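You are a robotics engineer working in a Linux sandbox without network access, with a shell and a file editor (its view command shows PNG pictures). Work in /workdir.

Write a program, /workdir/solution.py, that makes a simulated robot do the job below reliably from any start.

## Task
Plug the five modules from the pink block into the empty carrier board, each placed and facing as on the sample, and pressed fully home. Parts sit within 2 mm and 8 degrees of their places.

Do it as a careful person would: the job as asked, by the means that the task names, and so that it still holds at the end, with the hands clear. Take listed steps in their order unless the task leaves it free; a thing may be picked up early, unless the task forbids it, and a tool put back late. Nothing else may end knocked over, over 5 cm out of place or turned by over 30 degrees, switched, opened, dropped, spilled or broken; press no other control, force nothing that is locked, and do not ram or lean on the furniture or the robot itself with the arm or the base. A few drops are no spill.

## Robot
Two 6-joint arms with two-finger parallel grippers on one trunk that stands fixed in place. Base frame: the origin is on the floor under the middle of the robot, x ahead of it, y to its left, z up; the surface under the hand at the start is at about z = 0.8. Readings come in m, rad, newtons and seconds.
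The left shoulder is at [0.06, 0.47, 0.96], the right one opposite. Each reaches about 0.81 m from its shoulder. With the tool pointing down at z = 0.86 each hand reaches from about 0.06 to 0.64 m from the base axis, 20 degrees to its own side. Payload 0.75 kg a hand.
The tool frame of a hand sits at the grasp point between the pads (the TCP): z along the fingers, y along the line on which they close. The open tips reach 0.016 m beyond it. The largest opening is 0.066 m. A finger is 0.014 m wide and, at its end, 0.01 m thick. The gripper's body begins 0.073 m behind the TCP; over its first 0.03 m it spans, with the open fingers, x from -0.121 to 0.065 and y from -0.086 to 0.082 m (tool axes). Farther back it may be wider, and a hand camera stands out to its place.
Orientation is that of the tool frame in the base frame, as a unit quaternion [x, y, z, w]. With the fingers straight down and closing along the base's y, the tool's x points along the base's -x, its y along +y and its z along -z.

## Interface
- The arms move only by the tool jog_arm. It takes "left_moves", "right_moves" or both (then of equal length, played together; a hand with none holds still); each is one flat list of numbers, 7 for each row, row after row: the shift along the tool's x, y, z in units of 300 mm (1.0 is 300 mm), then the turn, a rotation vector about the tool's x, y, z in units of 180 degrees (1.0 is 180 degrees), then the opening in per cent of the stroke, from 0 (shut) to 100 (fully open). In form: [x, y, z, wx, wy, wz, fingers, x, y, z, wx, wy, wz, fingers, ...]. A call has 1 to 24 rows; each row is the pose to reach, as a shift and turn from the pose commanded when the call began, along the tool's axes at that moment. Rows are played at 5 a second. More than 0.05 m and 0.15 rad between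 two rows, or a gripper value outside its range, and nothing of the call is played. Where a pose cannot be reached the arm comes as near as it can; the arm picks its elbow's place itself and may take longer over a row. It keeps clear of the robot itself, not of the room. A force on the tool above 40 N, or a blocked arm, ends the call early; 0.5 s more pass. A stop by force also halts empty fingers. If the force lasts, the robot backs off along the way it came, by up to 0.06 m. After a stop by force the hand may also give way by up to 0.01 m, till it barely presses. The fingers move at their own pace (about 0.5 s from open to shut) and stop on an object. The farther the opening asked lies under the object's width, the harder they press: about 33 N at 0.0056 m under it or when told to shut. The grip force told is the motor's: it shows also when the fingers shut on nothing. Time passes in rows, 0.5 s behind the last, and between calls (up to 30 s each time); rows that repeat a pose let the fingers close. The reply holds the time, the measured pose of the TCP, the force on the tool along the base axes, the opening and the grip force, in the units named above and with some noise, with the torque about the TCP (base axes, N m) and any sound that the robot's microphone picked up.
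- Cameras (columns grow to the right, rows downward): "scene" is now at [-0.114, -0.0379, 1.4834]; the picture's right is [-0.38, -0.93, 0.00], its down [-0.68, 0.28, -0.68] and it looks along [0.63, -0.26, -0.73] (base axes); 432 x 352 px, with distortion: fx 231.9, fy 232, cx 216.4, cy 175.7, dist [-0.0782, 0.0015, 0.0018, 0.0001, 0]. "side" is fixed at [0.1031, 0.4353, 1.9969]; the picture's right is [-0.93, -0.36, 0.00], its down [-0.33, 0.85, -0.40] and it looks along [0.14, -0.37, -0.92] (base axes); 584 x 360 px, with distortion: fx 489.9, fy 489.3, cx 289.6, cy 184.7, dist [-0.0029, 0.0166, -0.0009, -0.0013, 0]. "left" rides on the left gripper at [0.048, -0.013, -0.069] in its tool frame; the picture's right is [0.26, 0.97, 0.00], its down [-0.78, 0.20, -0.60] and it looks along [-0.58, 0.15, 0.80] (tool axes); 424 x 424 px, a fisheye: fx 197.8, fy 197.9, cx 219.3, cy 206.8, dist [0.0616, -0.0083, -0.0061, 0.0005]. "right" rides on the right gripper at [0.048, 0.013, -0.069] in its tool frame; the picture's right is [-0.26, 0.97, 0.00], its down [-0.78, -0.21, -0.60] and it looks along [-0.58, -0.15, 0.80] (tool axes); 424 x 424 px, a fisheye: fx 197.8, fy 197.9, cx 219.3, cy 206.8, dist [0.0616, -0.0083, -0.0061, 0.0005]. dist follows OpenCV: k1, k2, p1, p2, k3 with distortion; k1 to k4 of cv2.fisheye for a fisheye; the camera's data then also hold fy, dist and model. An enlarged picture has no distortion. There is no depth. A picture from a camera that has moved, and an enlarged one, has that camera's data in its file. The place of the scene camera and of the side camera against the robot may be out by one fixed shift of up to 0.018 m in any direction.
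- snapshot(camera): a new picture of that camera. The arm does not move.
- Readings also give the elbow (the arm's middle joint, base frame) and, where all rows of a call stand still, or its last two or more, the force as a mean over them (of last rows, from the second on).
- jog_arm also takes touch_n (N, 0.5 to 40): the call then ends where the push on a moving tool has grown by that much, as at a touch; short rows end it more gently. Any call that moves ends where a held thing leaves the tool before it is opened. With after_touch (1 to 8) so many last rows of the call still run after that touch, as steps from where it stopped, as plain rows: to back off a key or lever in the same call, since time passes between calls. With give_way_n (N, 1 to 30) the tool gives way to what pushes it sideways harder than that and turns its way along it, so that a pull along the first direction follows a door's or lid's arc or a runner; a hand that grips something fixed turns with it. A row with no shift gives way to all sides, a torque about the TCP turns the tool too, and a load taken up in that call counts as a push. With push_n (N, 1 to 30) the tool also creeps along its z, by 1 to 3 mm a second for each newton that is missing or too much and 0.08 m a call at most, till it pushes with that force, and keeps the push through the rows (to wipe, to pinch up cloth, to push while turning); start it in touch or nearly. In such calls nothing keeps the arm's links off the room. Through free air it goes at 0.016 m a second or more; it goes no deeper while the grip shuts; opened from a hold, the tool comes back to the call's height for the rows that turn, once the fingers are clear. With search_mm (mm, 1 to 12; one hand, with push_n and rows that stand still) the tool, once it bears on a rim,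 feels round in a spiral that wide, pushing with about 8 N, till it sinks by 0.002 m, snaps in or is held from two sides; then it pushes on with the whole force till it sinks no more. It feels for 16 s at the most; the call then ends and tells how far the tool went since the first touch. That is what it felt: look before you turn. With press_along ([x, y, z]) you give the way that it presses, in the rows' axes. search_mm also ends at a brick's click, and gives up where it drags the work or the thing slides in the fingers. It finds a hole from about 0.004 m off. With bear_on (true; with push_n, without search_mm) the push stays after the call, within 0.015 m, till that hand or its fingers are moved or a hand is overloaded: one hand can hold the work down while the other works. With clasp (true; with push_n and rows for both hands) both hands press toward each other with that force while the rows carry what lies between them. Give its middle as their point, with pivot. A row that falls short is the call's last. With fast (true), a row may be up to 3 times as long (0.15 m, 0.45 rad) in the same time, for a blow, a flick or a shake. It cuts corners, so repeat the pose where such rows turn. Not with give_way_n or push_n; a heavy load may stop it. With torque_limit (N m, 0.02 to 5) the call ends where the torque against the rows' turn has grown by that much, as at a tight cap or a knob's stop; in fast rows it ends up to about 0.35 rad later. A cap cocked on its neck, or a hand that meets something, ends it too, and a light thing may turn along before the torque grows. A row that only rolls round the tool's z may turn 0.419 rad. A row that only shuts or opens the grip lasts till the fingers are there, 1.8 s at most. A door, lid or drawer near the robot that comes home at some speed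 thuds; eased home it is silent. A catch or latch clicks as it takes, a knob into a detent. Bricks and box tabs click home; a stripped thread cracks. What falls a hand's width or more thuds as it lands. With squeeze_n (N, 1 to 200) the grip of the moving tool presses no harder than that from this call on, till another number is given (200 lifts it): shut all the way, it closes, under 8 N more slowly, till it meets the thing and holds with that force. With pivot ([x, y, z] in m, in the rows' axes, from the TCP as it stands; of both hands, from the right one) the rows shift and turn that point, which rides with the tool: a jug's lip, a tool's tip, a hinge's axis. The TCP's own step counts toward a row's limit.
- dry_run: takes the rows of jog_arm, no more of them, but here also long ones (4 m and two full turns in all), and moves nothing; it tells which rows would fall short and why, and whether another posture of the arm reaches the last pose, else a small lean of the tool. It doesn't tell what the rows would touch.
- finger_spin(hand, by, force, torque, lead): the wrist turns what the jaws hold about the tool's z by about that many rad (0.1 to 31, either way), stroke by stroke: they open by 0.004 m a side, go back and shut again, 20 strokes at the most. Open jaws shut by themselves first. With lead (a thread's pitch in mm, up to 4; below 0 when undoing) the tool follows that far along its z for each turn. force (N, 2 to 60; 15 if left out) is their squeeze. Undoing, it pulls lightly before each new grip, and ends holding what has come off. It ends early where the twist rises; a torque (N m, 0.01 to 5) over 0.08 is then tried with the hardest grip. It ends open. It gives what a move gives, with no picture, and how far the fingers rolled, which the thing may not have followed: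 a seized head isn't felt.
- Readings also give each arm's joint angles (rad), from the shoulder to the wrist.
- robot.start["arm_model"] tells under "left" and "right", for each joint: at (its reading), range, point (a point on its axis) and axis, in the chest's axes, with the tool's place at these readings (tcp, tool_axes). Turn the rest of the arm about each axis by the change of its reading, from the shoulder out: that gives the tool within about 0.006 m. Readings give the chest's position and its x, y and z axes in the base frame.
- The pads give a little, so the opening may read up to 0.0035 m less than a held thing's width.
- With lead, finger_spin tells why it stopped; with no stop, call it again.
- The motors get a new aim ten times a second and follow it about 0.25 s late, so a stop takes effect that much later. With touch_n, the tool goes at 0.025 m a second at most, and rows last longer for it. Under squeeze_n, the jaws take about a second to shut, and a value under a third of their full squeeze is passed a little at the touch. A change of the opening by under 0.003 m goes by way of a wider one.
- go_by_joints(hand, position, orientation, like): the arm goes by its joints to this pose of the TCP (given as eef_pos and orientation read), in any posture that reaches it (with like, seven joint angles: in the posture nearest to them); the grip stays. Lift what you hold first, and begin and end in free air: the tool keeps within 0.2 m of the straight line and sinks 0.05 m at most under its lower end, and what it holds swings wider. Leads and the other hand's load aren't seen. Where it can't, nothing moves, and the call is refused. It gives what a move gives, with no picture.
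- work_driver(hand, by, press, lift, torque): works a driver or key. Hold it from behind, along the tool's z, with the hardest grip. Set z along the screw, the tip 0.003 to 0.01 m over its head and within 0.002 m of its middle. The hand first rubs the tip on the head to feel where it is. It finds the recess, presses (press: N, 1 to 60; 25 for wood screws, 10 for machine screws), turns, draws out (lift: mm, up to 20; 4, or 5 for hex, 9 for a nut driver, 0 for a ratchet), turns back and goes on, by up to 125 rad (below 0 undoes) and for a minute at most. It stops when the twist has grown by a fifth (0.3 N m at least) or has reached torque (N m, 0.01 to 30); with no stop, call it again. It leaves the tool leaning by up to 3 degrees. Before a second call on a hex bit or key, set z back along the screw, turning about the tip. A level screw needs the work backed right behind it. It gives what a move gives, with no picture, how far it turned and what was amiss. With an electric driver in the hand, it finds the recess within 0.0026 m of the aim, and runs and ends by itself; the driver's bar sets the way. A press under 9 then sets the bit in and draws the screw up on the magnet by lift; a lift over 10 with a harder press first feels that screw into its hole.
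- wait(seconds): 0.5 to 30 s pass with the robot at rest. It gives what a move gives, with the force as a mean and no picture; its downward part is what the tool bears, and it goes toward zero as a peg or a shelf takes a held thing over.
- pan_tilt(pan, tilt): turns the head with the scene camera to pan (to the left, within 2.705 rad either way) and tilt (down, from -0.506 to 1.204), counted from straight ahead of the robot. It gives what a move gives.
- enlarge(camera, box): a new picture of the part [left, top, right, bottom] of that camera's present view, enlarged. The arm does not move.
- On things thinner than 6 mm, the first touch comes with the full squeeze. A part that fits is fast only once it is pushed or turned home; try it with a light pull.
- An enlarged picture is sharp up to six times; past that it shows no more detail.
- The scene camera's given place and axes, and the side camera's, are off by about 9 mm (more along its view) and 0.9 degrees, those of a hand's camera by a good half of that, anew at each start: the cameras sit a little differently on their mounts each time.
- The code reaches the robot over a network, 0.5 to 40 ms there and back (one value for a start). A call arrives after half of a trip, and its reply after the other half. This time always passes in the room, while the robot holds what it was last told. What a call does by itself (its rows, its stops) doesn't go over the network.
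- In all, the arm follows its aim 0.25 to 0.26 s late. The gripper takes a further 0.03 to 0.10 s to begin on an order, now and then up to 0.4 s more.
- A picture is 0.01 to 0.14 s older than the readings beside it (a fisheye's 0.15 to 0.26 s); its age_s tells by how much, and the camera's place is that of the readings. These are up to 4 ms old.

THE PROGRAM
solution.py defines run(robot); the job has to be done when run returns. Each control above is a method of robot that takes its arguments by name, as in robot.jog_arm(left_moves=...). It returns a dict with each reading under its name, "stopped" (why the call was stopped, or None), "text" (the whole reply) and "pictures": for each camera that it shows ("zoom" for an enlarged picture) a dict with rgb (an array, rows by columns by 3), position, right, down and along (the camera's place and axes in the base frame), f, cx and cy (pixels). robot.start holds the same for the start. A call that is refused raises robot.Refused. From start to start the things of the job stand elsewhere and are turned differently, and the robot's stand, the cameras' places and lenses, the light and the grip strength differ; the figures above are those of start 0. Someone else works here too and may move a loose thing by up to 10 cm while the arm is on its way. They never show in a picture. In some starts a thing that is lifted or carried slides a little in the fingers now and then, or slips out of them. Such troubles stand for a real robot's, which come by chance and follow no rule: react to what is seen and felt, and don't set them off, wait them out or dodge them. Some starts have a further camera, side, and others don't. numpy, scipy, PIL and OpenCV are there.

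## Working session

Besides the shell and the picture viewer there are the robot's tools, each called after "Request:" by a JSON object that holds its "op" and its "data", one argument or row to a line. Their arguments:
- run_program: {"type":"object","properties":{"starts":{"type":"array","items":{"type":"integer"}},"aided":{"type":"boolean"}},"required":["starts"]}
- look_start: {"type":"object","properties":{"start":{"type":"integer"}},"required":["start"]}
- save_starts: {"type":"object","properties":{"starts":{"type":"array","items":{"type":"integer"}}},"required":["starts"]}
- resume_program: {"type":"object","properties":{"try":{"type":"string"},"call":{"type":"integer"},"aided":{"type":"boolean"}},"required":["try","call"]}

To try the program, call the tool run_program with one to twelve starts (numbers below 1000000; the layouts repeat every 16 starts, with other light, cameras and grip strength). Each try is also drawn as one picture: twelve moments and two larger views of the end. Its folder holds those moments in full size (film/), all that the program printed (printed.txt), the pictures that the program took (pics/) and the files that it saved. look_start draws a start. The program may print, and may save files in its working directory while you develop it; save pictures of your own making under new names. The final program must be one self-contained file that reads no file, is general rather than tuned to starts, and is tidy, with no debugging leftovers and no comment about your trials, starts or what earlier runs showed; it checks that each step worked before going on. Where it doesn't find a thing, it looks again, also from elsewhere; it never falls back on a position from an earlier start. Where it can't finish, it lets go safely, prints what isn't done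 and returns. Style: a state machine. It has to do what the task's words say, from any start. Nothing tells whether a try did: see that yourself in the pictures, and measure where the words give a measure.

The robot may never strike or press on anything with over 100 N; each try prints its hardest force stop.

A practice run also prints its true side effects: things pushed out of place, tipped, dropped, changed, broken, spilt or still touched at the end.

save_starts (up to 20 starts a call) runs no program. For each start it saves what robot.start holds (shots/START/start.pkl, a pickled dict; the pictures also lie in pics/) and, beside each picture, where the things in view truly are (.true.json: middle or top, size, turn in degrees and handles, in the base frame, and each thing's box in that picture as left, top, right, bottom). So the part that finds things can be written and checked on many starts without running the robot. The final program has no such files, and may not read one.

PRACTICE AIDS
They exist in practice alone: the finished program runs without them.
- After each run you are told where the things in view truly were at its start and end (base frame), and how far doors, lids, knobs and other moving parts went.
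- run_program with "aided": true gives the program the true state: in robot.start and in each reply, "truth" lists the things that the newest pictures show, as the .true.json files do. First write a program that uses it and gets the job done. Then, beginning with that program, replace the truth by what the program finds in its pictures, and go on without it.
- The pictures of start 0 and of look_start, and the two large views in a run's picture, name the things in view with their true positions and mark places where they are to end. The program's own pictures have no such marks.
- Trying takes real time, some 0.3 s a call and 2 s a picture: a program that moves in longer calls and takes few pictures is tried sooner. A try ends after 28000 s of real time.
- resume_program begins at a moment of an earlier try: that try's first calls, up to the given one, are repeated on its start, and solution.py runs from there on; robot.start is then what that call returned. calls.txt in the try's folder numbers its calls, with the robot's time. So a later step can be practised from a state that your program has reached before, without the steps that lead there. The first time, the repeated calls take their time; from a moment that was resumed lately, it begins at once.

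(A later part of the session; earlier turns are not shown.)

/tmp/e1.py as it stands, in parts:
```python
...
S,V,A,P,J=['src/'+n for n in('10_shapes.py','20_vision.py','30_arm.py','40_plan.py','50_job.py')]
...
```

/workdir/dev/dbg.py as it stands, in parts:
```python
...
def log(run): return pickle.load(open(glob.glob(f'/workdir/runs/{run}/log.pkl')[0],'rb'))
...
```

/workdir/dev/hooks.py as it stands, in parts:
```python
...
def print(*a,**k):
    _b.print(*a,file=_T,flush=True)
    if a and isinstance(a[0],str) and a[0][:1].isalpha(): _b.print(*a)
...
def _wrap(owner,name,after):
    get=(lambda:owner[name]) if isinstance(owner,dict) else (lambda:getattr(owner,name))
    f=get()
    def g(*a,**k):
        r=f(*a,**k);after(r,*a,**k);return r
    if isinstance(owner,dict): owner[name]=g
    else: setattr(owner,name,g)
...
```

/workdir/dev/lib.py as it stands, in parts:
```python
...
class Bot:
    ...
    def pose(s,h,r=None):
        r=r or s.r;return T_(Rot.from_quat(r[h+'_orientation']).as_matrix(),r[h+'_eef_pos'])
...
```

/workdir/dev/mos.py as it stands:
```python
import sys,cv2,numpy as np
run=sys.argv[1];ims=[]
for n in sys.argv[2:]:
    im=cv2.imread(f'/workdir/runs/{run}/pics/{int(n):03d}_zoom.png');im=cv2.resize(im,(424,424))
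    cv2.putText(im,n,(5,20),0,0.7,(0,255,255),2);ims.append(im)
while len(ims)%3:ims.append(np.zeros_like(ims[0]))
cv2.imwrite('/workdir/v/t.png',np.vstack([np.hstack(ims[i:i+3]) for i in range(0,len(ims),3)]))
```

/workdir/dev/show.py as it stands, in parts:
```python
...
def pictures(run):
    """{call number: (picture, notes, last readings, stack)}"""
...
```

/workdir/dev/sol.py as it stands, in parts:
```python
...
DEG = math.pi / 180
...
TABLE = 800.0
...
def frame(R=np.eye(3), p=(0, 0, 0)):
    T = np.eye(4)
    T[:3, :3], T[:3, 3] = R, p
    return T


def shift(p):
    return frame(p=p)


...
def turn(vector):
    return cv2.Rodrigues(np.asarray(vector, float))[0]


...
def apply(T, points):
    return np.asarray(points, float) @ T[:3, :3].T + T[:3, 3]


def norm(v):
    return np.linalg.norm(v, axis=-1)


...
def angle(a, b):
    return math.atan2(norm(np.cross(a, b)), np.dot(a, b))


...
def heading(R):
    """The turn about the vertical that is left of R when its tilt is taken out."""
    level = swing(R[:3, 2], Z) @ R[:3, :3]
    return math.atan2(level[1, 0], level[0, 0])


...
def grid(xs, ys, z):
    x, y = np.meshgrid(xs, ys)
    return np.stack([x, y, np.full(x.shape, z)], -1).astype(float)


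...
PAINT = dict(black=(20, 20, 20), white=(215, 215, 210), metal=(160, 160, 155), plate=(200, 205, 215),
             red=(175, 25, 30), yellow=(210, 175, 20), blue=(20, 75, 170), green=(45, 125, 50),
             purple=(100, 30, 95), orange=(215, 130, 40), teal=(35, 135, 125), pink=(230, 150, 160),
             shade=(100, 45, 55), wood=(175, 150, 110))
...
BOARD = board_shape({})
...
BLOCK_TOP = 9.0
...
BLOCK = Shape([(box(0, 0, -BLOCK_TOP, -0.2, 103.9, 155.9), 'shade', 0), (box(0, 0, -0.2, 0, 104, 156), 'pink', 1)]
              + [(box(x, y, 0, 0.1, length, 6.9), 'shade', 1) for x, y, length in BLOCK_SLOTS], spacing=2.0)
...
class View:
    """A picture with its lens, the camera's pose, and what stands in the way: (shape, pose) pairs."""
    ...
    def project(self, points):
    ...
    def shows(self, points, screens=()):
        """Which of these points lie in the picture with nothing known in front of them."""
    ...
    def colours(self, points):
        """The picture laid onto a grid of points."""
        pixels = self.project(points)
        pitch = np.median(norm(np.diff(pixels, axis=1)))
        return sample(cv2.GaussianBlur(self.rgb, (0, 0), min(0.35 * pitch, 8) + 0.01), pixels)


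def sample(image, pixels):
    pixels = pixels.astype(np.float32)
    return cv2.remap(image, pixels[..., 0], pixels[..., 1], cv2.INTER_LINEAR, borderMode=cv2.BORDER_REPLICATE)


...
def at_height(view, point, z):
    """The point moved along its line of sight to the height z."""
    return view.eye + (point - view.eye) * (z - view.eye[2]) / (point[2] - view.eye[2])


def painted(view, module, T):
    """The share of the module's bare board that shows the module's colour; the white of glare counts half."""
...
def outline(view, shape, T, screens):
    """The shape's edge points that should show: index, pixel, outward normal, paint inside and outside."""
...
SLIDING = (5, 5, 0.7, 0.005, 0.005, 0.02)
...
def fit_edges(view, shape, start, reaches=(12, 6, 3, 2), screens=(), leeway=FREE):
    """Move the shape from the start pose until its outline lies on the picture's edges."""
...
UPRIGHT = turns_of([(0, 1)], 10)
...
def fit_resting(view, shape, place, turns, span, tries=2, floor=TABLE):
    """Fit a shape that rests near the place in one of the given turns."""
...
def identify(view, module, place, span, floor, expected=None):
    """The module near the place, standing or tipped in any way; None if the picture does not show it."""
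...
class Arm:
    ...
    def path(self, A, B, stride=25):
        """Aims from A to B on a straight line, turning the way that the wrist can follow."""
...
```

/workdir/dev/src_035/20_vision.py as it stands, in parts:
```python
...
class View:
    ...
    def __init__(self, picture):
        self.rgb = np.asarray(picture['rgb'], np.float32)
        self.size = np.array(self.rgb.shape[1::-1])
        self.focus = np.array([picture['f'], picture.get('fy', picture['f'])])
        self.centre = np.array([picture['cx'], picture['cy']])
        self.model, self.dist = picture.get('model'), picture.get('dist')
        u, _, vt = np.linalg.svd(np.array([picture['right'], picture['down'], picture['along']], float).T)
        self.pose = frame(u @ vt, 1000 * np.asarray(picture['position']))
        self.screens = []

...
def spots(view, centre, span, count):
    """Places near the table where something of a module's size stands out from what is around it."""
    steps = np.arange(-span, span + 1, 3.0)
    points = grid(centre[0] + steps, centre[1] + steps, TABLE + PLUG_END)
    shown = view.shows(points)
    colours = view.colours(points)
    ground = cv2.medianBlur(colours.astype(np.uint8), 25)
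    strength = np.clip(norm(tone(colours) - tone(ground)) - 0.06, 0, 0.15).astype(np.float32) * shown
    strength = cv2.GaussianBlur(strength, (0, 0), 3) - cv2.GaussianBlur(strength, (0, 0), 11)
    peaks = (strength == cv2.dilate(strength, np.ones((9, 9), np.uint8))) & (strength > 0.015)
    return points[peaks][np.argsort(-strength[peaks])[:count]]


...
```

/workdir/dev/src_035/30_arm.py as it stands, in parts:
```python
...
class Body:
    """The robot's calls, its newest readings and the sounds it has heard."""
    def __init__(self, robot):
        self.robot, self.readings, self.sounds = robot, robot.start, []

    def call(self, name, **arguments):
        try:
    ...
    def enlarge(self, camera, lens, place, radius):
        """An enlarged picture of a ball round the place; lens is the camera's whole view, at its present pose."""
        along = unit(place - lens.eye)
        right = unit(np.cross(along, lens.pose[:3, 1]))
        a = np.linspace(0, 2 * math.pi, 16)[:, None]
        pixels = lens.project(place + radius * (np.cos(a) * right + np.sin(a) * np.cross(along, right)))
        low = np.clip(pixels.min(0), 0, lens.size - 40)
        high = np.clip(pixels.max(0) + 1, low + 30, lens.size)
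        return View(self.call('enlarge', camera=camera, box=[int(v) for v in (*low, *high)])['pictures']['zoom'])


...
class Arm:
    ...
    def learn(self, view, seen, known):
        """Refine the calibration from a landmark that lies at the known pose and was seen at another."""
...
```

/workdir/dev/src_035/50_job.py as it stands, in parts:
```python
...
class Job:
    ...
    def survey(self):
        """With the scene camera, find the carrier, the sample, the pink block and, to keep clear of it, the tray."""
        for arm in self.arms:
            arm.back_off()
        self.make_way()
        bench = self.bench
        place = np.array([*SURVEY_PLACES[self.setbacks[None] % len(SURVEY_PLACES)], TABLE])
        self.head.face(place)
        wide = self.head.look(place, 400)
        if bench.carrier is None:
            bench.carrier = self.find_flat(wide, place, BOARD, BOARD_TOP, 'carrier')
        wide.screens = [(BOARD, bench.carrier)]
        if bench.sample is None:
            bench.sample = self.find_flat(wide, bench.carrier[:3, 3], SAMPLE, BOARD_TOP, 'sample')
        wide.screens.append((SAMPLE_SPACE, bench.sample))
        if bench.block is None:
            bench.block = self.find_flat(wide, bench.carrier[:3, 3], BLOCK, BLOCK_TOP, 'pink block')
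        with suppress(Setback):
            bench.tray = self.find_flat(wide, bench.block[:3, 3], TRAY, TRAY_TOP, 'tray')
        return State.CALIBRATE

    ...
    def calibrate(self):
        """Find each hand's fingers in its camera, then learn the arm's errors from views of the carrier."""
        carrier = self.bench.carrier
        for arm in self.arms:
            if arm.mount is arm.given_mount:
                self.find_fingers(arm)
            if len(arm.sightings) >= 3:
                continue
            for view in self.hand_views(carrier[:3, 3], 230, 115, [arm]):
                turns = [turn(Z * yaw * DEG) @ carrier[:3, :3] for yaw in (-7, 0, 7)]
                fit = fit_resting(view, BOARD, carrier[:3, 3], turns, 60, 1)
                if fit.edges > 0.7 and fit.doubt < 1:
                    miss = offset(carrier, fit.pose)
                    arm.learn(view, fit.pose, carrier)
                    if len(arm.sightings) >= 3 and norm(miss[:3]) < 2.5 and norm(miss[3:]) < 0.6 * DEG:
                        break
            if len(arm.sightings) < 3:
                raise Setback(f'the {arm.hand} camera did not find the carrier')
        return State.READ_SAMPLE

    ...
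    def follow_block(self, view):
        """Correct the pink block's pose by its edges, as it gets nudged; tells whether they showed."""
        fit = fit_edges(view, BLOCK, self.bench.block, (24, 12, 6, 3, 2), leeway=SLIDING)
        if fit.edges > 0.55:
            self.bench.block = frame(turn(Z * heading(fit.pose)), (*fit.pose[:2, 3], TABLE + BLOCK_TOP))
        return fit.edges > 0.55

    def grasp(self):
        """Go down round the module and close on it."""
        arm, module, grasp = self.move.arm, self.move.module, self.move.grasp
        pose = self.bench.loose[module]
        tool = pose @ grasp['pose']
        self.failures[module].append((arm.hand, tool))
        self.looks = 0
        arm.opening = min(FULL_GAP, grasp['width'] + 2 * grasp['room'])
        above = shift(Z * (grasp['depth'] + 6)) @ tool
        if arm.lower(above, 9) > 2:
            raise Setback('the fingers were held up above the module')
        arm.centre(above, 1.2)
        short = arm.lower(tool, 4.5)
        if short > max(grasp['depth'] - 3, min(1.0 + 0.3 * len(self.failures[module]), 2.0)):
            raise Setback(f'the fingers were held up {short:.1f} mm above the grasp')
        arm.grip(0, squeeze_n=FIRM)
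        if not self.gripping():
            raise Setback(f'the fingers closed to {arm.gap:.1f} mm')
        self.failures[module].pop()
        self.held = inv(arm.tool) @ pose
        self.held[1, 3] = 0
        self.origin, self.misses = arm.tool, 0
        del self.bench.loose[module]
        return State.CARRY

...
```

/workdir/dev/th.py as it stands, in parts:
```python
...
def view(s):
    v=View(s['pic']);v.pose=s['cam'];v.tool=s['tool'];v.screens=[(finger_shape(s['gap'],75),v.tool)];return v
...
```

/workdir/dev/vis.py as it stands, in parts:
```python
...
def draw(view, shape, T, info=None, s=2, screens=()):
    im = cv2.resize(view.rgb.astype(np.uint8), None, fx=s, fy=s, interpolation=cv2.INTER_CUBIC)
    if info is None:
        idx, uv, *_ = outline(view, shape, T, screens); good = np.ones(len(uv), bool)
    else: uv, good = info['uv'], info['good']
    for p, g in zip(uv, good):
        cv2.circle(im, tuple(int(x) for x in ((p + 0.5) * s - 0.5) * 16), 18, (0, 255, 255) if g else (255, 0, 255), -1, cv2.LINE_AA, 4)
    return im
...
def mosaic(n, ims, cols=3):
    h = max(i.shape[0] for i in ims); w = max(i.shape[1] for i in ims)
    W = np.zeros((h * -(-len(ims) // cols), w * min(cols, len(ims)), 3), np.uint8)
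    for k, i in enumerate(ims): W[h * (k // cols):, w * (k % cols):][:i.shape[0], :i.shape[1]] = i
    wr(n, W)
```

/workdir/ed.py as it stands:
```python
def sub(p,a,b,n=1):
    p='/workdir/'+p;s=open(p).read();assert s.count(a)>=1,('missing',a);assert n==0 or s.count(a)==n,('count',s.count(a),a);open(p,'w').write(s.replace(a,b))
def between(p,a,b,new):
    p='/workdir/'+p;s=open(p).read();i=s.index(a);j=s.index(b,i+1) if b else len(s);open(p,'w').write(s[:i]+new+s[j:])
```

```bash
cd /workdir && ls runs/035_start403003/pics | grep png | tr '\n' ' '; cat dev/mosall.py; cat runs/035_start403003/pics/$(ls runs/035_start403003/pics | grep json | sed -n 60p)
```

```text
000_left.png 000_right.png 000_scene.png 000_side.png 009_scene.png 010_zoom.png 011_zoom.png 012_zoom.png 013_zoom.png 014_zoom.png 016_zoom.png 019_zoom.png 021_zoom.png 024_zoom.png 028_zoom.png 032_zoom.png 034_zoom.png 037_zoom.png 039_zoom.png 042_zoom.png 044_zoom.png 048_zoom.png 052_zoom.png 056_zoom.png 057_zoom.png 058_zoom.png 063_zoom.png 078_zoom.png 104_zoom.png 124_zoom.png 129_zoom.png 144_zoom.png 168_zoom.png 170_zoom.png 176_zoom.png 177_zoom.png 178_zoom.png 182_zoom.png 195_zoom.png 218_zoom.png 222_zoom.png 237_zoom.png 253_zoom.png 258_zoom.png 263_zoom.png 264_zoom.png 265_zoom.png 267_zoom.png 268_zoom.png 269_zoom.png 272_zoom.png 277_zoom.png 278_zoom.png 279_zoom.png 280_zoom.png 281_zoom.png 283_zoom.png 284_zoom.png 285_zoom.png 287_zoom.png 290_zoom.png 292_zoom.png 297_zoom.png 298_zoom.png 299_zoom.png 301_zoom.png 302_zoom.png 303_zoom.png 304_zoom.png 305_zoom.png 308_zoom.png 310_zoom.png 313_zoom.png 317_zoom.png 320_zoom.png 325_zoom.png 339_zoom.png 351_zoom.png 353_zoom.png 366_zoom.png 386_zoom.png 388_zoom.png 392_zoom.png 393_zoom.png 394_zoom.png 395_zoom.png 396_zoom.png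 397_zoom.png 398_zoom.png 399_zoom.png 401_zoom.png 404_zoom.png 407_zoom.png 410_zoom.png 414_zoom.png 416_zoom.png 427_zoom.png 439_zoom.png 444_zoom.png 449_zoom.png 450_zoom.png 451_zoom.png 452_zoom.png 453_zoom.png 454_zoom.png 455_zoom.png 456_zoom.png 459_zoom.png 461_zoom.png 464_zoom.png 467_zoom.png 471_zoom.png 474_zoom.png 477_zoom.png 480_zoom.png 483_zoom.png 484_zoom.png 485_zoom.png 487_zoom.png 488_zoom.png 489_zoom.png 490_zoom.png 491_zoom.png 493_zoom.png 495_zoom.png 498_zoom.png 502_zoom.png 505_zoom.png 508_zoom.png 511_zoom.png 515_zoom.png 519_zoom.png 520_zoom.png 521_zoom.png 522_zoom.png 523_zoom.png 524_zoom.png 525_zoom.png 526_zoom.png 528_zoom.png 530_zoom.png 533_zoom.png 537_zoom.png 540_zoom.png 543_zoom.png 546_zoom.png 549_zoom.png 552_zoom.png 557_zoom.png 571_zoom.png 597_zoom.png 599_zoom.png import sys,cv2,glob,os,numpy as np
run=sys.argv[1];lo,hi=int(sys.argv[2]),int(sys.argv[3]);ims=[]
for p in sorted(glob.glob(f'/workdir/runs/{run}/pics/*_zoom.png'),key=lambda p:int(os.path.basename(p).split('_')[0])):
    n=int(os.path.basename(p).split('_')[0])
    if lo<=n<=hi:
        im=cv2.resize(cv2.imread(p),(200,200),interpolation=cv2.INTER_AREA);cv2.putText(im,str(n),(3,14),0,0.5,(0,255,255),2);ims.append(im)
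while len(ims)%8:ims.append(np.zeros_like(ims[0]))
cv2.imwrite('/workdir/v/t.png',np.vstack([np.hstack(ims[i:i+8]) for i in range(0,len(ims),8)]))
{"position": [0.3716, 0.1579, 0.963], "right": [0.6976, 0.715, 0.0463], "down": [0.3835, -0.4272, 0.8187], "along": [0.6052, -0.5534, -0.5722], "f": 287.2, "cx": 247.8, "cy": 225.4, "age_s": 0.172}
```

```bash
cd /workdir && python3 dev/mos.py 035_start403003 176 237 253 258 263 264 272 292 325
```

```text
(no output)
```

View /workdir/v/t.png

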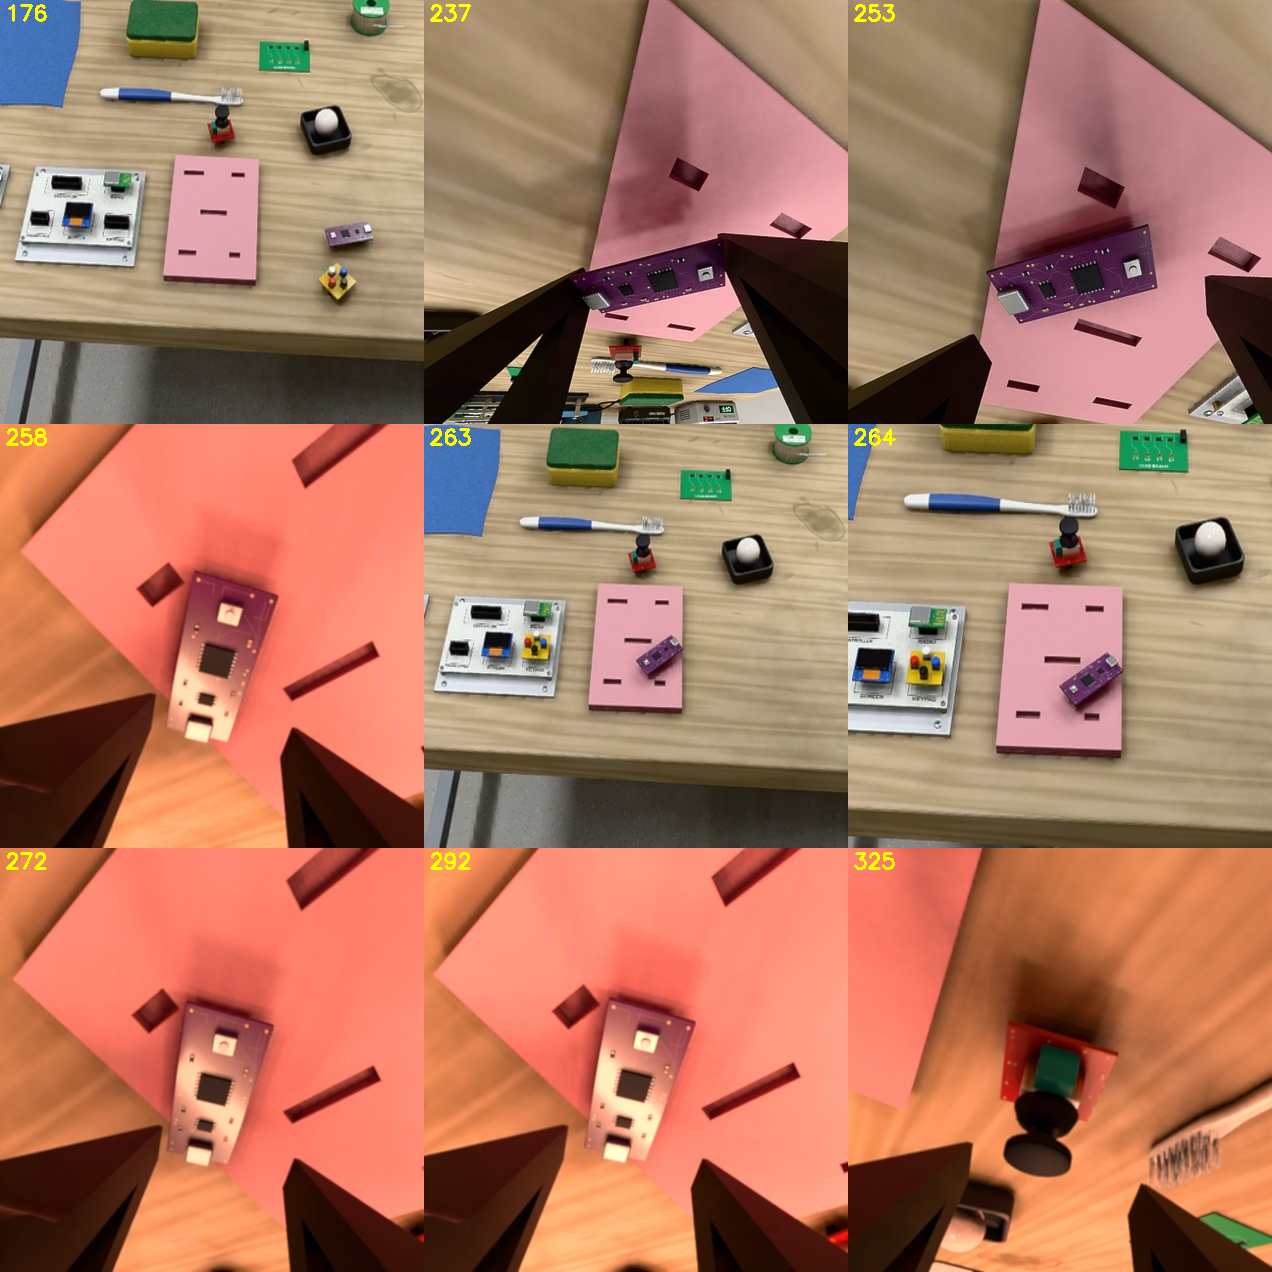

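```bash
cd /workdir/dev && cat dbg.py | head -40; python3 mosall.py 035_start403003 10 145
```

```text
import os
os.environ['OPENBLAS_NUM_THREADS']='1'
from sol import *
import pickle,time,glob
np.set_printoptions(precision=2,suppress=True,linewidth=220)
def log(run): return pickle.load(open(glob.glob(f'/workdir/runs/{run}/log.pkl')[0],'rb'))
def wr(n, im): cv2.imwrite('/workdir/v/' + n + '.png', im[:, :, ::-1])
def mosaic(n, ims, cols=3):
    h = max(i.shape[0] for i in ims); w = max(i.shape[1] for i in ims)
    W = np.zeros((h * -(-len(ims) // cols), w * min(cols, len(ims)), 3), np.uint8)
    for k, i in enumerate(ims): W[h * (k // cols):, w * (k % cols):][:i.shape[0], :i.shape[1]] = i
    wr(n, W)
def draw(view, items=(), s=1, text='', screens=()):
    im = cv2.resize(view.rgb.astype(np.uint8), None, fx=s, fy=s, interpolation=cv2.INTER_CUBIC if s>1 else cv2.INTER_AREA)
    for shape,T in items:
        for p in outline(view, shape, T, screens)[1]:
            cv2.circle(im, tuple(int(x) for x in ((p + 0.5) * s - 0.5) * 16), 12, (0, 255, 255), -1, cv2.LINE_AA, 4)
    for i,l in enumerate(text.split('\n')):
        cv2.putText(im,l,(3,13+14*i),0,0.45,(0,0,0),3);cv2.putText(im,l,(3,13+14*i),0,0.45,(255,255,255),1)
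    return im
def notes(L):
    pic=None;last=L[0][2]
    for n,k,r,t in L:
        if 'left_eef_pos' in r:last=r
        if n=='enlarge':pic=r['pictures']['zoom']
        if n=='note': yield t,k,pic,last
MOD={m.name:m for m in MODULES}
```

View /workdir/v/t.png

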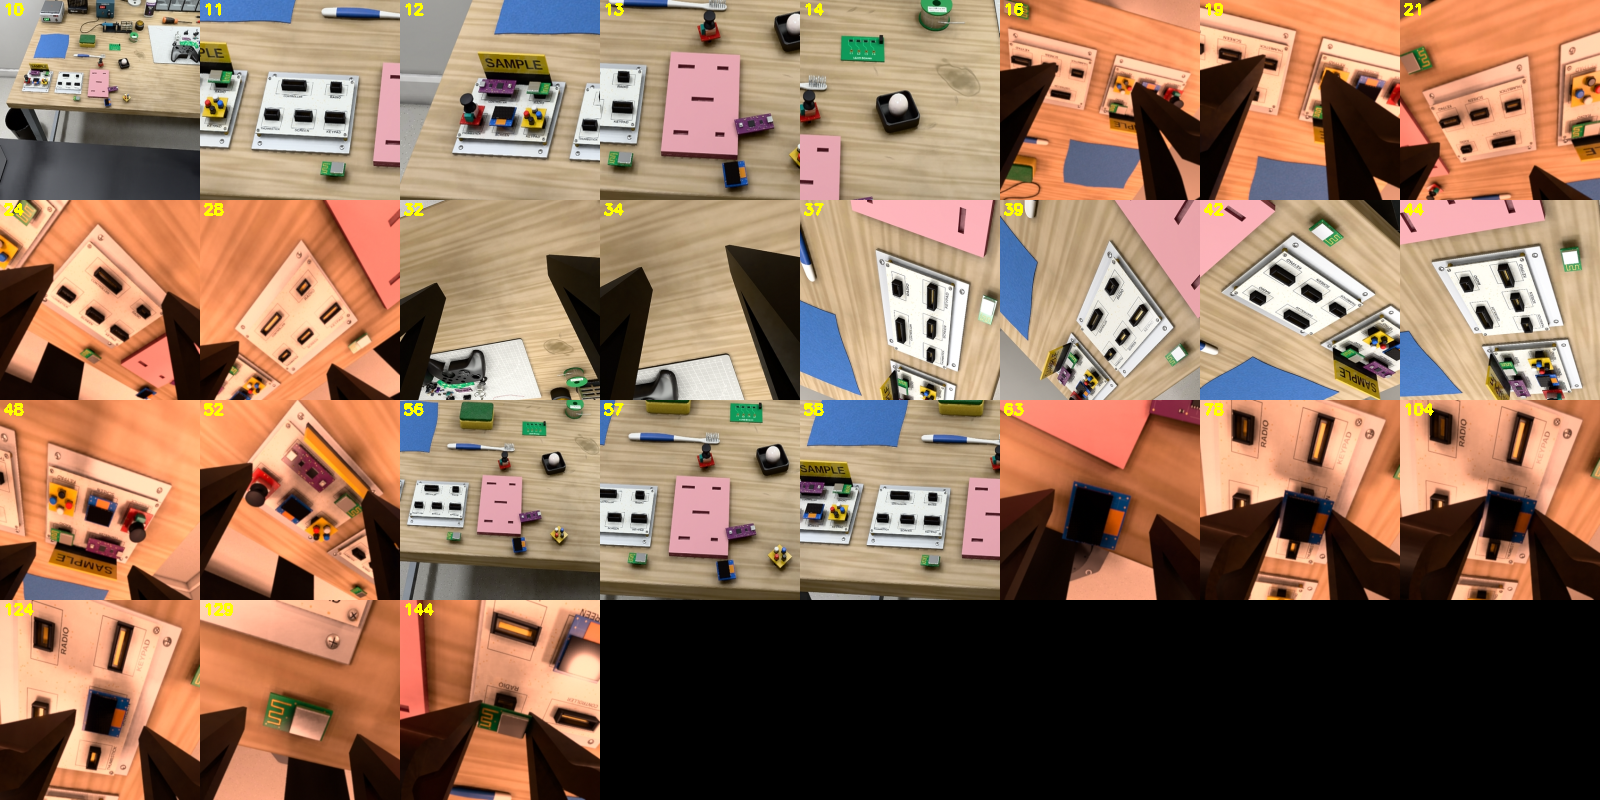

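```bash
cd /workdir/dev && cat > cast.py <<'E'
from dbg import *
import json
def pic(p):
    d=json.load(open(p[:-4]+'.json'));d['rgb']=cv2.imread(p)[:,:,::-1];return d
if __name__=='__main__':
  seen={};
  for d in sorted(glob.glob('/workdir/runs/*_start*')+glob.glob('/workdir/shots/*')):
    s=int(d.split('start')[-1].split('/')[-1])
    if s in seen or not os.path.exists(d+'/pics/000_scene.png'):continue
    row=[]
    for cam in('scene','left','right'):
        v=View(pic(d+f'/pics/000_{cam}.png'));P=grid(np.arange(300,700,10),np.arange(-400,400,10),800).reshape(-1,3)
        P=P[v.shows(P)&(((P-v.eye)@v.pose[:3,2])>50)];c=sample(v.rgb,v.project(P)[None])[0];c=c[c.max(1)>60]+1
        row.append([np.median(c[:,0]/c[:,1]),np.median(c[:,2]/c[:,1]),np.median(c[:,1])])
    seen[s]=np.array(row)
  A=np.array(list(seen.values()));S=list(seen);print(len(A))
  for k,cam in enumerate(('scene','left','right')):
    print(cam,np.percentile(A[:,k],[0,2,10,50,90,98,100],axis=0).T)
    d=np.linalg.norm(np.log(A[:,k,:2]/np.median(A[:,k,:2],0)),axis=1)
    print([(S[i],A[i,k].round(2).tolist()) for i in np.argsort(-d)[:8]])
E
python3 cast.py
```

```text
84
scene [[  1.05   1.05   1.09   1.14   1.18   1.21   1.28]
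 [  0.75   0.76   0.77   0.8    0.83   0.85   0.86]
 [118.11 129.96 142.03 161.04 187.8  204.9  218.13]]
[(112, [1.2799999713897705, 0.7699999809265137, 161.02000427246094]), (350004, [1.0499999523162842, 0.8399999737739563, 141.72000122070312]), (109, [1.0800000429153442, 0.8600000143051147, 201.3699951171875]), (53, [1.0499999523162842, 0.8199999928474426, 188.25999450683594]), (3, [1.0700000524520874, 0.8500000238418579, 211.75]), (73, [1.0499999523162842, 0.8299999833106995, 165.07000732421875]), (17, [1.1399999856948853, 0.75, 158.85000610351562]), (10, [1.0700000524520874, 0.8299999833106995, 191.38999938964844])]
left [[  1.05   1.07   1.09   1.14   1.2    1.23   1.5 ]
 [  0.66   0.73   0.78   0.81   0.85   0.86   0.86]
 [114.   125.79 141.89 165.81 185.9  197.97 205.53]]
[(403003, [1.5, 0.6600000262260437, 166.0399932861328]), (13371, [1.2100000381469727, 0.7200000286102295, 136.57000732421875]), (13, [1.2000000476837158, 0.7400000095367432, 162.77000427246094]), (14, [1.2200000286102295, 0.7599999904632568, 154.58999633789062]), (350004, [1.0499999523162842, 0.8500000238418579, 150.17999267578125]), (31411, [1.059999942779541, 0.8600000143051147, 196.4199981689453]), (17, [1.190000057220459, 0.75, 164.58999633789062]), (50, [1.2300000190734863, 0.7900000214576721, 167.83999633789062])]
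right [[  1.07   1.08   1.09   1.14   1.18   1.2    1.25]
 [  0.73   0.74   0.76   0.8    0.83   0.86   0.88]
 [ 90.   134.06 146.16 172.35 197.7  219.56 224.59]]
[(9, [1.25, 0.7599999904632568, 159.6199951171875]), (17, [1.159999966621399, 0.7300000190734863, 160.99000549316406]), (10, [1.100000023841858, 0.8799999952316284, 211.97000122070312]), (11097, [1.0800000429153442, 0.8700000047683716, 224.58999633789062]), (50, [1.1799999475479126, 0.7400000095367432, 154.05999755859375]), (407007, [1.2000000476837158, 0.75, 143.41000366210938]), (20002, [1.149999976158142, 0.7400000095367432, 186.19000244140625]), (2001, [1.2000000476837158, 0.7599999904632568, 167.6199951171875])]
```

```bash
cd /workdir/dev && cat > /tmp/g.py <<'E'
import sys;sys.path[:0]=['/workdir/dev']
from cast import *
d='/workdir/runs/035_start403003/pics/'
C=frame(turn(-Z*np.pi/2),(472,180,812))
for n in(11,21,24,28,37,39,42):
    v=View(pic(d+'%03d_zoom.png'%n));f=fit_resting(v,BOARD,C[:3,3],[turn(Z*y*DEG)@C[:3,:3] for y in(-7,0,7)],60,1)
    P=apply(f.pose,grid(np.arange(-60,61,4),np.arange(-40,41,4),0));w=np.median(v.colours(P)[v.shows(P)],0);print(n,round(f.edges,2),w,w/w[1])
    if n==24:W=w/PAINT['white'];g=W.mean()/W
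m=MOD['controller'];ims=[]
for n in(258,272,292):
  for gg in(np.ones(3),g):
    v=View(pic(d+'%03d_zoom.png'%n));v.rgb*=gg.astype(np.float32)
    ray=v.pose[:3,:3]@np.r_[(v.size/2-v.centre)/v.focus,1];p=at_height(v,v.eye+ray,817)
    f=fit_resting(v,m.shape,p,UPRIGHT,18,3,809);print(n,gg,'e%.2f c%.2f p%.2f'%(f.edges,f.colours,painted(v,m,f.pose)),identify(v,m,p,18,809) is not None)
    v.rgb=v.rgb.clip(0,255);ims.append(draw(v,[(m.shape,f.pose)],0.8))
mosaic('t',ims[::2]+ims[1::2],3)
E
python3 /tmp/g.py
```

```text
11 0.88 [217.91 222.01 219.61] [0.98 1.   0.99]
21 0.91 [245.2  171.24 131.66] [1.43 1.   0.77]
24 0.85 [251.48 183.1  141.62] [1.37 1.   0.77]
28 0.87 [253.47 201.28 157.34] [1.26 1.   0.78]
37 0.93 [235.88 235.02 228.54] [1.   1.   0.97]
39 0.91 [227.39 225.17 217.42] [1.01 1.   0.97]
42 0.85 [232.54 230.75 222.44] [1.01 1.   0.96]
258 [1. 1. 1.] e0.97 c0.55 p0.08 False
258 [0.77 1.06 1.33] e0.92 c0.55 p0.68 True
272 [1. 1. 1.] e0.92 c0.51 p0.00 False
272 [0.77 1.06 1.33] e0.94 c0.51 p0.57 True
292 [1. 1. 1.] e0.88 c0.53 p0.00 False
292 [0.77 1.06 1.33] e0.89 c0.52 p0.50 True
```

View /workdir/v/t.png

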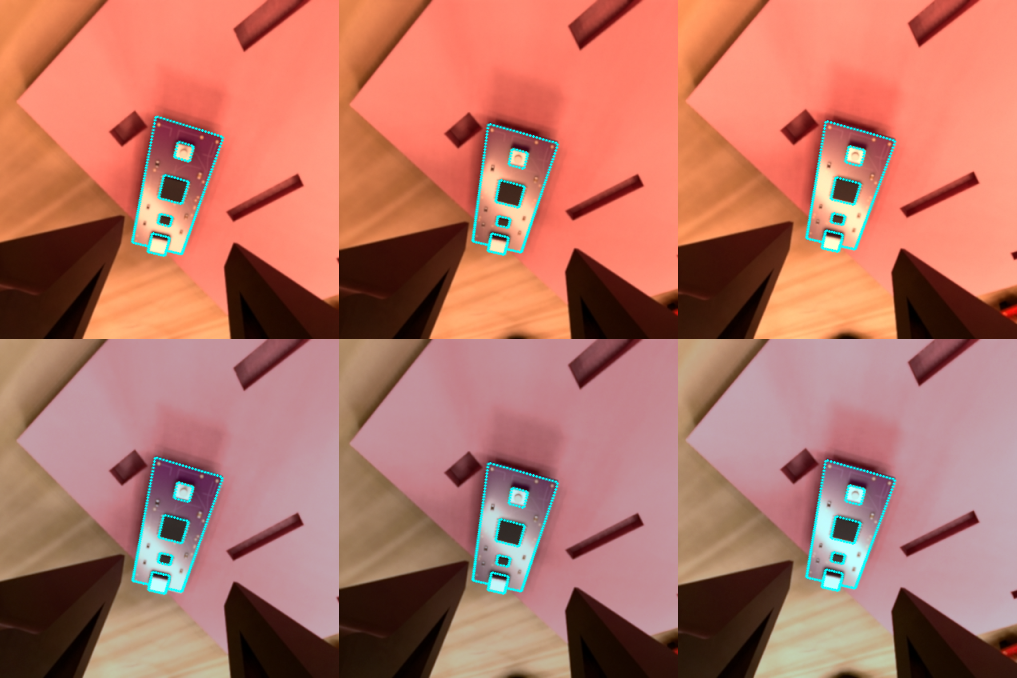

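```bash
cd /workdir/dev && python3 mosall.py 035_start401001 40 215
```

```text
(no output)
```

View /workdir/v/t.png

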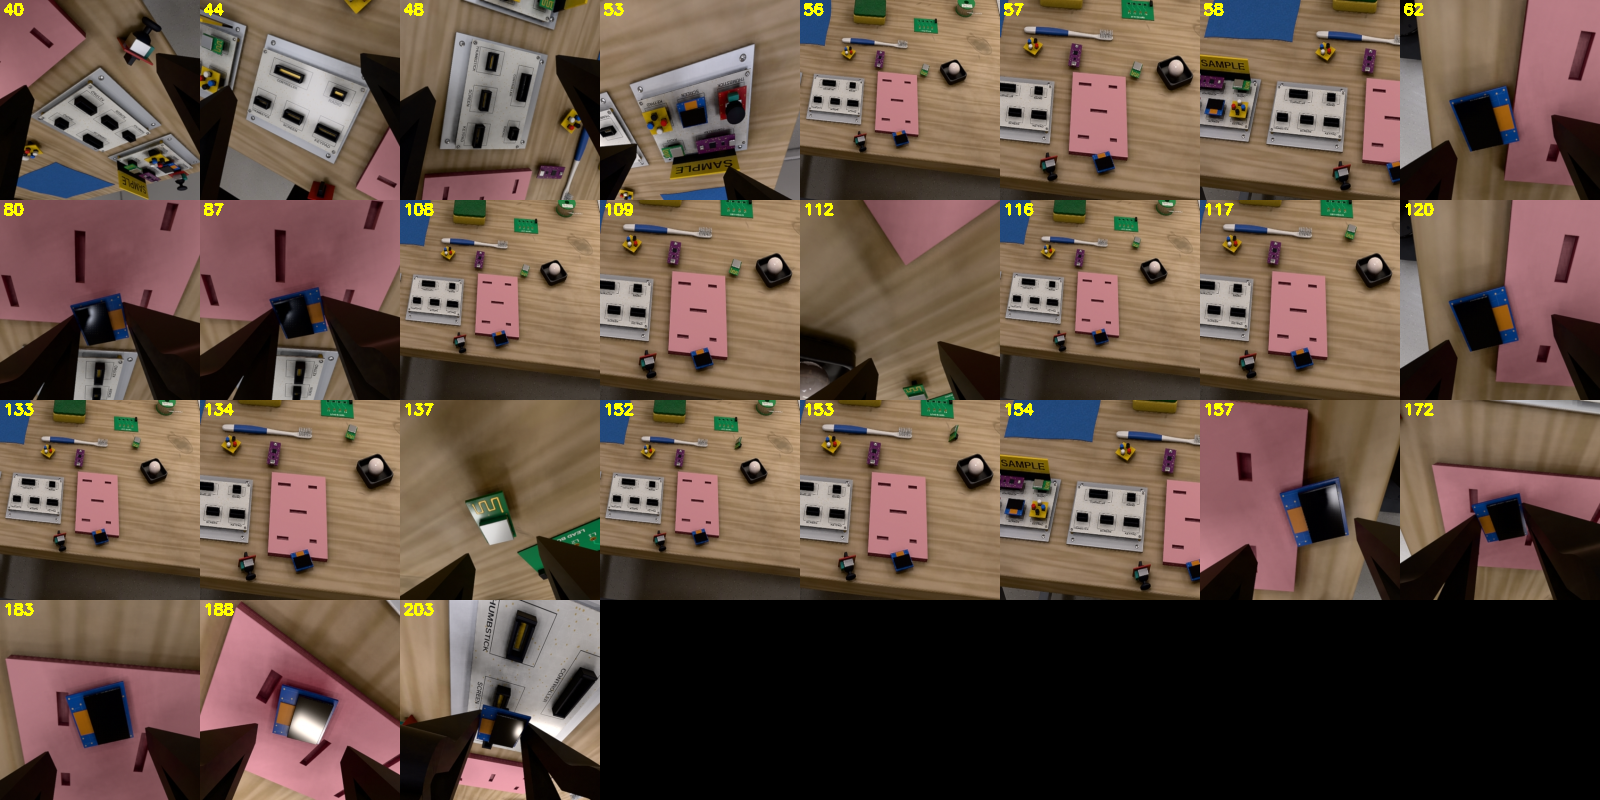

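```bash
cd /workdir/dev && cat > /tmp/g.py <<'E'
import sys;sys.path[:0]=['/workdir/dev']
from cast import *
d='/workdir/runs/035_start401001/pics/'
B=frame(turn(-Z*np.pi/2),(428,-66,809));ims=[]
for n in(62,80,87,120,172):
    v=View(pic(d+'%03d_zoom.png'%n));print(n,v.size,v.focus,v.eye)
    best=max((fit_edges(v,BLOCK,shift((x,y,z))@B,(24,12,6,3,2)) for x in range(-15,16,6) for y in range(-15,16,6) for z in(-6,0,6)),key=lambda f:f.edges*len(outline(v,BLOCK,f.pose,())[0]))
    print(best.edges,best.pose[:3,3],heading(best.pose)/DEG,angle(best.pose[:3,2],Z)/DEG);ims.append(draw(v,[(BLOCK,best.pose)],0.8))
    if n in(80,87):
      for reaches,lee in(((24,12,6,3,2),SLIDING),((40,24,12,6,3,2),SLIDING)):
        print(np.array([[fit_edges(v,BLOCK,shift((x,y,0))@best.pose,reaches,leeway=lee).edges for x in range(-9,10,3)] for y in range(-9,10,3)]))
mosaic('t',ims,3)
E
python3 /tmp/g.py
```

```text
62 [424 424] [459.6 459.6] [336.1 -18.7 929.7]
0.7404580152671756 [421.5  -59.34 814.73] -93.97888229218998 4.46319779885184
80 [424 424] [308.2 308.2] [407.8 -83.3 919.4]
0.7028301886792453 [419.63 -55.84 813.07] -93.4776103788171 4.33806622802864
[[0.39 0.38 0.44 0.44 0.71 0.71 0.36]
 [0.34 0.71 0.68 0.7  0.68 0.71 0.36]
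 [0.35 0.68 0.69 0.68 0.68 0.68 0.36]
 [0.34 0.69 0.69 0.69 0.69 0.69 0.36]
 [0.34 0.68 0.68 0.69 0.68 0.69 0.36]
 [0.34 0.68 0.68 0.68 0.68 0.68 0.35]
 [0.34 0.68 0.68 0.4  0.44 0.68 0.35]]
[[0.39 0.71 0.71 0.7  0.71 0.7  0.71]
 [0.69 0.7  0.7  0.71 0.68 0.71 0.71]
 [0.69 0.68 0.68 0.68 0.68 0.68 0.68]
 [0.69 0.69 0.69 0.69 0.69 0.69 0.68]
 [0.68 0.68 0.68 0.69 0.69 0.69 0.69]
 [0.68 0.68 0.68 0.68 0.68 0.68 0.69]
 [0.68 0.68 0.68 0.68 0.68 0.68 0.68]]
87 [424 424] [304.6 304.6] [405.9 -85.4 913.6]
0.6220095693779905 [418.97 -56.26 813.73] -93.53715200425397 3.807090781714602
[[0.33 0.6  0.59 0.59 0.59 0.59 0.33]
 [0.33 0.6  0.59 0.6  0.59 0.59 0.33]
 [0.33 0.6  0.59 0.6  0.59 0.59 0.33]
 [0.33 0.59 0.59 0.59 0.59 0.59 0.33]
 [0.33 0.59 0.6  0.59 0.59 0.59 0.33]
 [0.33 0.59 0.6  0.59 0.59 0.59 0.33]
 [0.15 0.27 0.28 0.28 0.29 0.29 0.14]]
[[0.59 0.59 0.59 0.59 0.6  0.6  0.6 ]
 [0.59 0.59 0.59 0.59 0.6  0.59 0.6 ]
 [0.59 0.59 0.6  0.59 0.59 0.6  0.59]
 [0.59 0.59 0.6  0.59 0.59 0.59 0.59]
 [0.59 0.59 0.6  0.59 0.59 0.59 0.59]
 [0.59 0.6  0.59 0.59 0.59 0.59 0.59]
 [0.59 0.31 0.31 0.3  0.59 0.59 0.59]]
120 [424 424] [459.6 459.6] [338.  -17.  929.1]
0.7089552238805971 [417.08 -59.8  812.8 ] -93.95559126683574 4.227989105575132
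172 [424 424] [303.8 303.8] [394.7  13.8 926.1]
0.5815384615384616 [421.15 -56.45 813.02] -92.67358741908181 4.863889068771239
```

View /workdir/v/t.png

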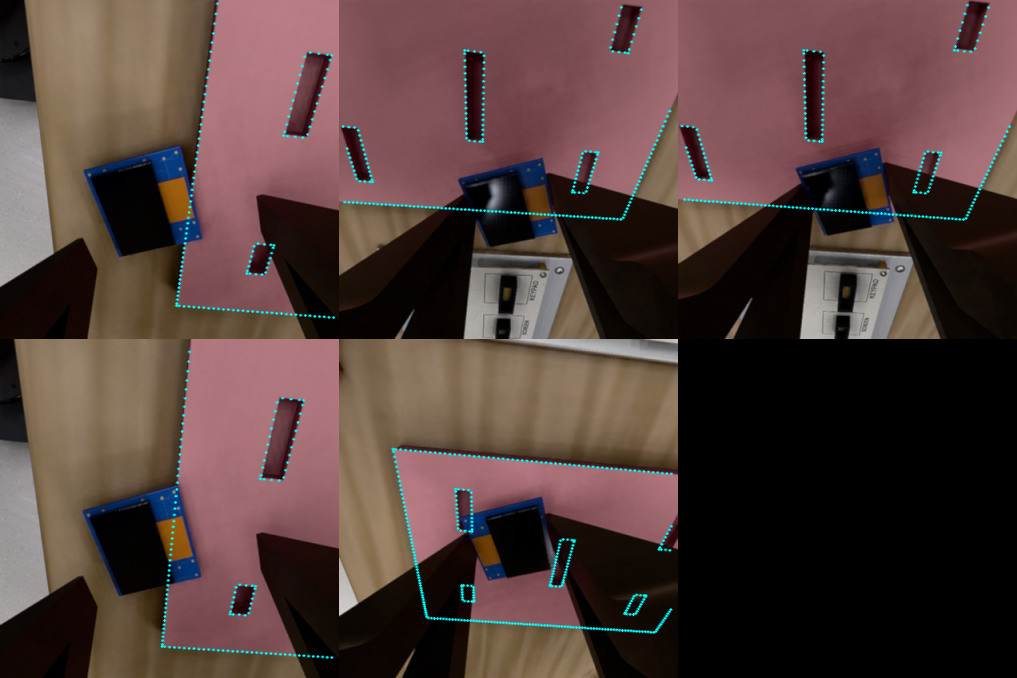

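```bash
cd /workdir && cat > /tmp/e.py <<'E'
import sys; sys.path[:0]=['/workdir','/workdir/dev']
from ed import *
sub('src/30_arm.py','''        self.robot, self.readings, self.sounds = robot, robot.start, []
''','''        self.robot, self.readings, self.sounds = robot, robot.start, []
        self.gains = {camera: np.ones(3) for camera in ('scene', 'left', 'right')}      # against their colour casts
''')
sub('src/30_arm.py','''        return View(self.call('enlarge', camera=camera, box=[int(v) for v in (*low, *high)])['pictures']['zoom'])
''','''        view = View(self.call('enlarge', camera=camera, box=[int(v) for v in (*low, *high)])['pictures']['zoom'])
        view.rgb *= self.gains[camera]
        return view

    def balance(self, camera, view, carrier):
        """Take the camera's colour cast, as the carrier's white face shows it, out of this and later pictures."""
        face = apply(carrier, grid(np.arange(-60, 61, 4), np.arange(-40, 41, 4), 0))
        shown = view.shows(face)
        if shown.mean() > 0.3:
            white = np.median(view.colours(face)[shown], axis=0) / PAINT['white']
            gains = np.clip(white.mean() / white, 0.5, 2)
            view.rgb *= gains
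            self.gains[camera] *= gains
''')
sub('src/50_job.py','''        wide.screens = [(BOARD, bench.carrier)]
''','''        self.body.balance('scene', wide, bench.carrier)
        wide.screens = [(BOARD, bench.carrier)]
''')
sub('src/50_job.py','''                    arm.learn(view, fit.pose, carrier)
''','''                    arm.learn(view, fit.pose, carrier)
                    self.body.balance(arm.hand, view, fit.pose)
''')
between('src/50_job.py','''        fit = fit_edges(view, BLOCK, self.bench.block, (24''','''    def grasp(self)''','''        for reaches in ((24, 12, 6, 3, 2), (48, 24, 12, 6, 3, 2)):
            fit = fit_edges(view, BLOCK, self.bench.block, reaches, leeway=SLIDING)
            if fit.edges > 0.55:
                self.bench.block = frame(turn(Z * heading(fit.pose)), (*fit.pose[:2, 3], TABLE + BLOCK_TOP))
                return True
        return False

''')
sub('src/20_vision.py',"self.rgb = np.asarray(picture['rgb'], np.float32)","self.rgb = np.array(picture['rgb'], np.float32)")
sub('src/20_vision.py',"cv2.medianBlur(colours.astype(np.uint8), 25)","cv2.medianBlur(np.minimum(colours, 255).astype(np.uint8), 25)")
E
python3 /tmp/e.py; cat > dev/inject_cast.py <<'E'

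# ---- camera faults
_call0=Body.call
_CAST={}
def _call(self,name,**k):
    r=_call0(self,name,**k)
    if name=='enlarge':
        if not _CAST:
            rng=np.random.default_rng(int(self.robot.start['pictures']['scene']['rgb'].sum())%100000)
            kinds=[(1.32,1,.8),(.76,1,1.3),(.82,1.05,.85),(1.18,.92,1.2),(1.25,1.1,.7)]
            for c in('scene','left','right'):
                _CAST[c]=(np.array(kinds[rng.integers(5)])*rng.choice([.6,.8,1,1.1]),rng.choice([0,0,1.0]),rng.choice([0,0,4]))
            print('casts',_CAST)
        g,b,n=_CAST[k['camera']];p=r['pictures']['zoom'];im=np.asarray(p['rgb'],np.float32)*g
        if b:im=cv2.GaussianBlur(im,(0,0),b)
        p['rgb']=np.clip(im+n*np.random.randn(*im.shape),0,255).astype(np.uint8)
    return r
Body.call=_call
E
cat >> dev/hooks.py <<'E'
_wrap(Body,'balance',lambda r,b,c,*a:print('     gains',c,b.gains[c]))
E
python3 build.py cast; grep -n "uint8" src/*.py
```

```text
src/20_vision.py:74:    canvas = np.empty((2 * size, 2 * size, 4), np.uint8)
src/20_vision.py:84:    rim = np.ones((2 * (size // 14) + 1,) * 2, np.uint8)
src/20_vision.py:164:    ground = cv2.medianBlur(np.minimum(colours, 255).astype(np.uint8), 25)
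src/20_vision.py:167:    peaks = (strength == cv2.dilate(strength, np.ones((9, 9), np.uint8))) & (strength > 0.015)
```

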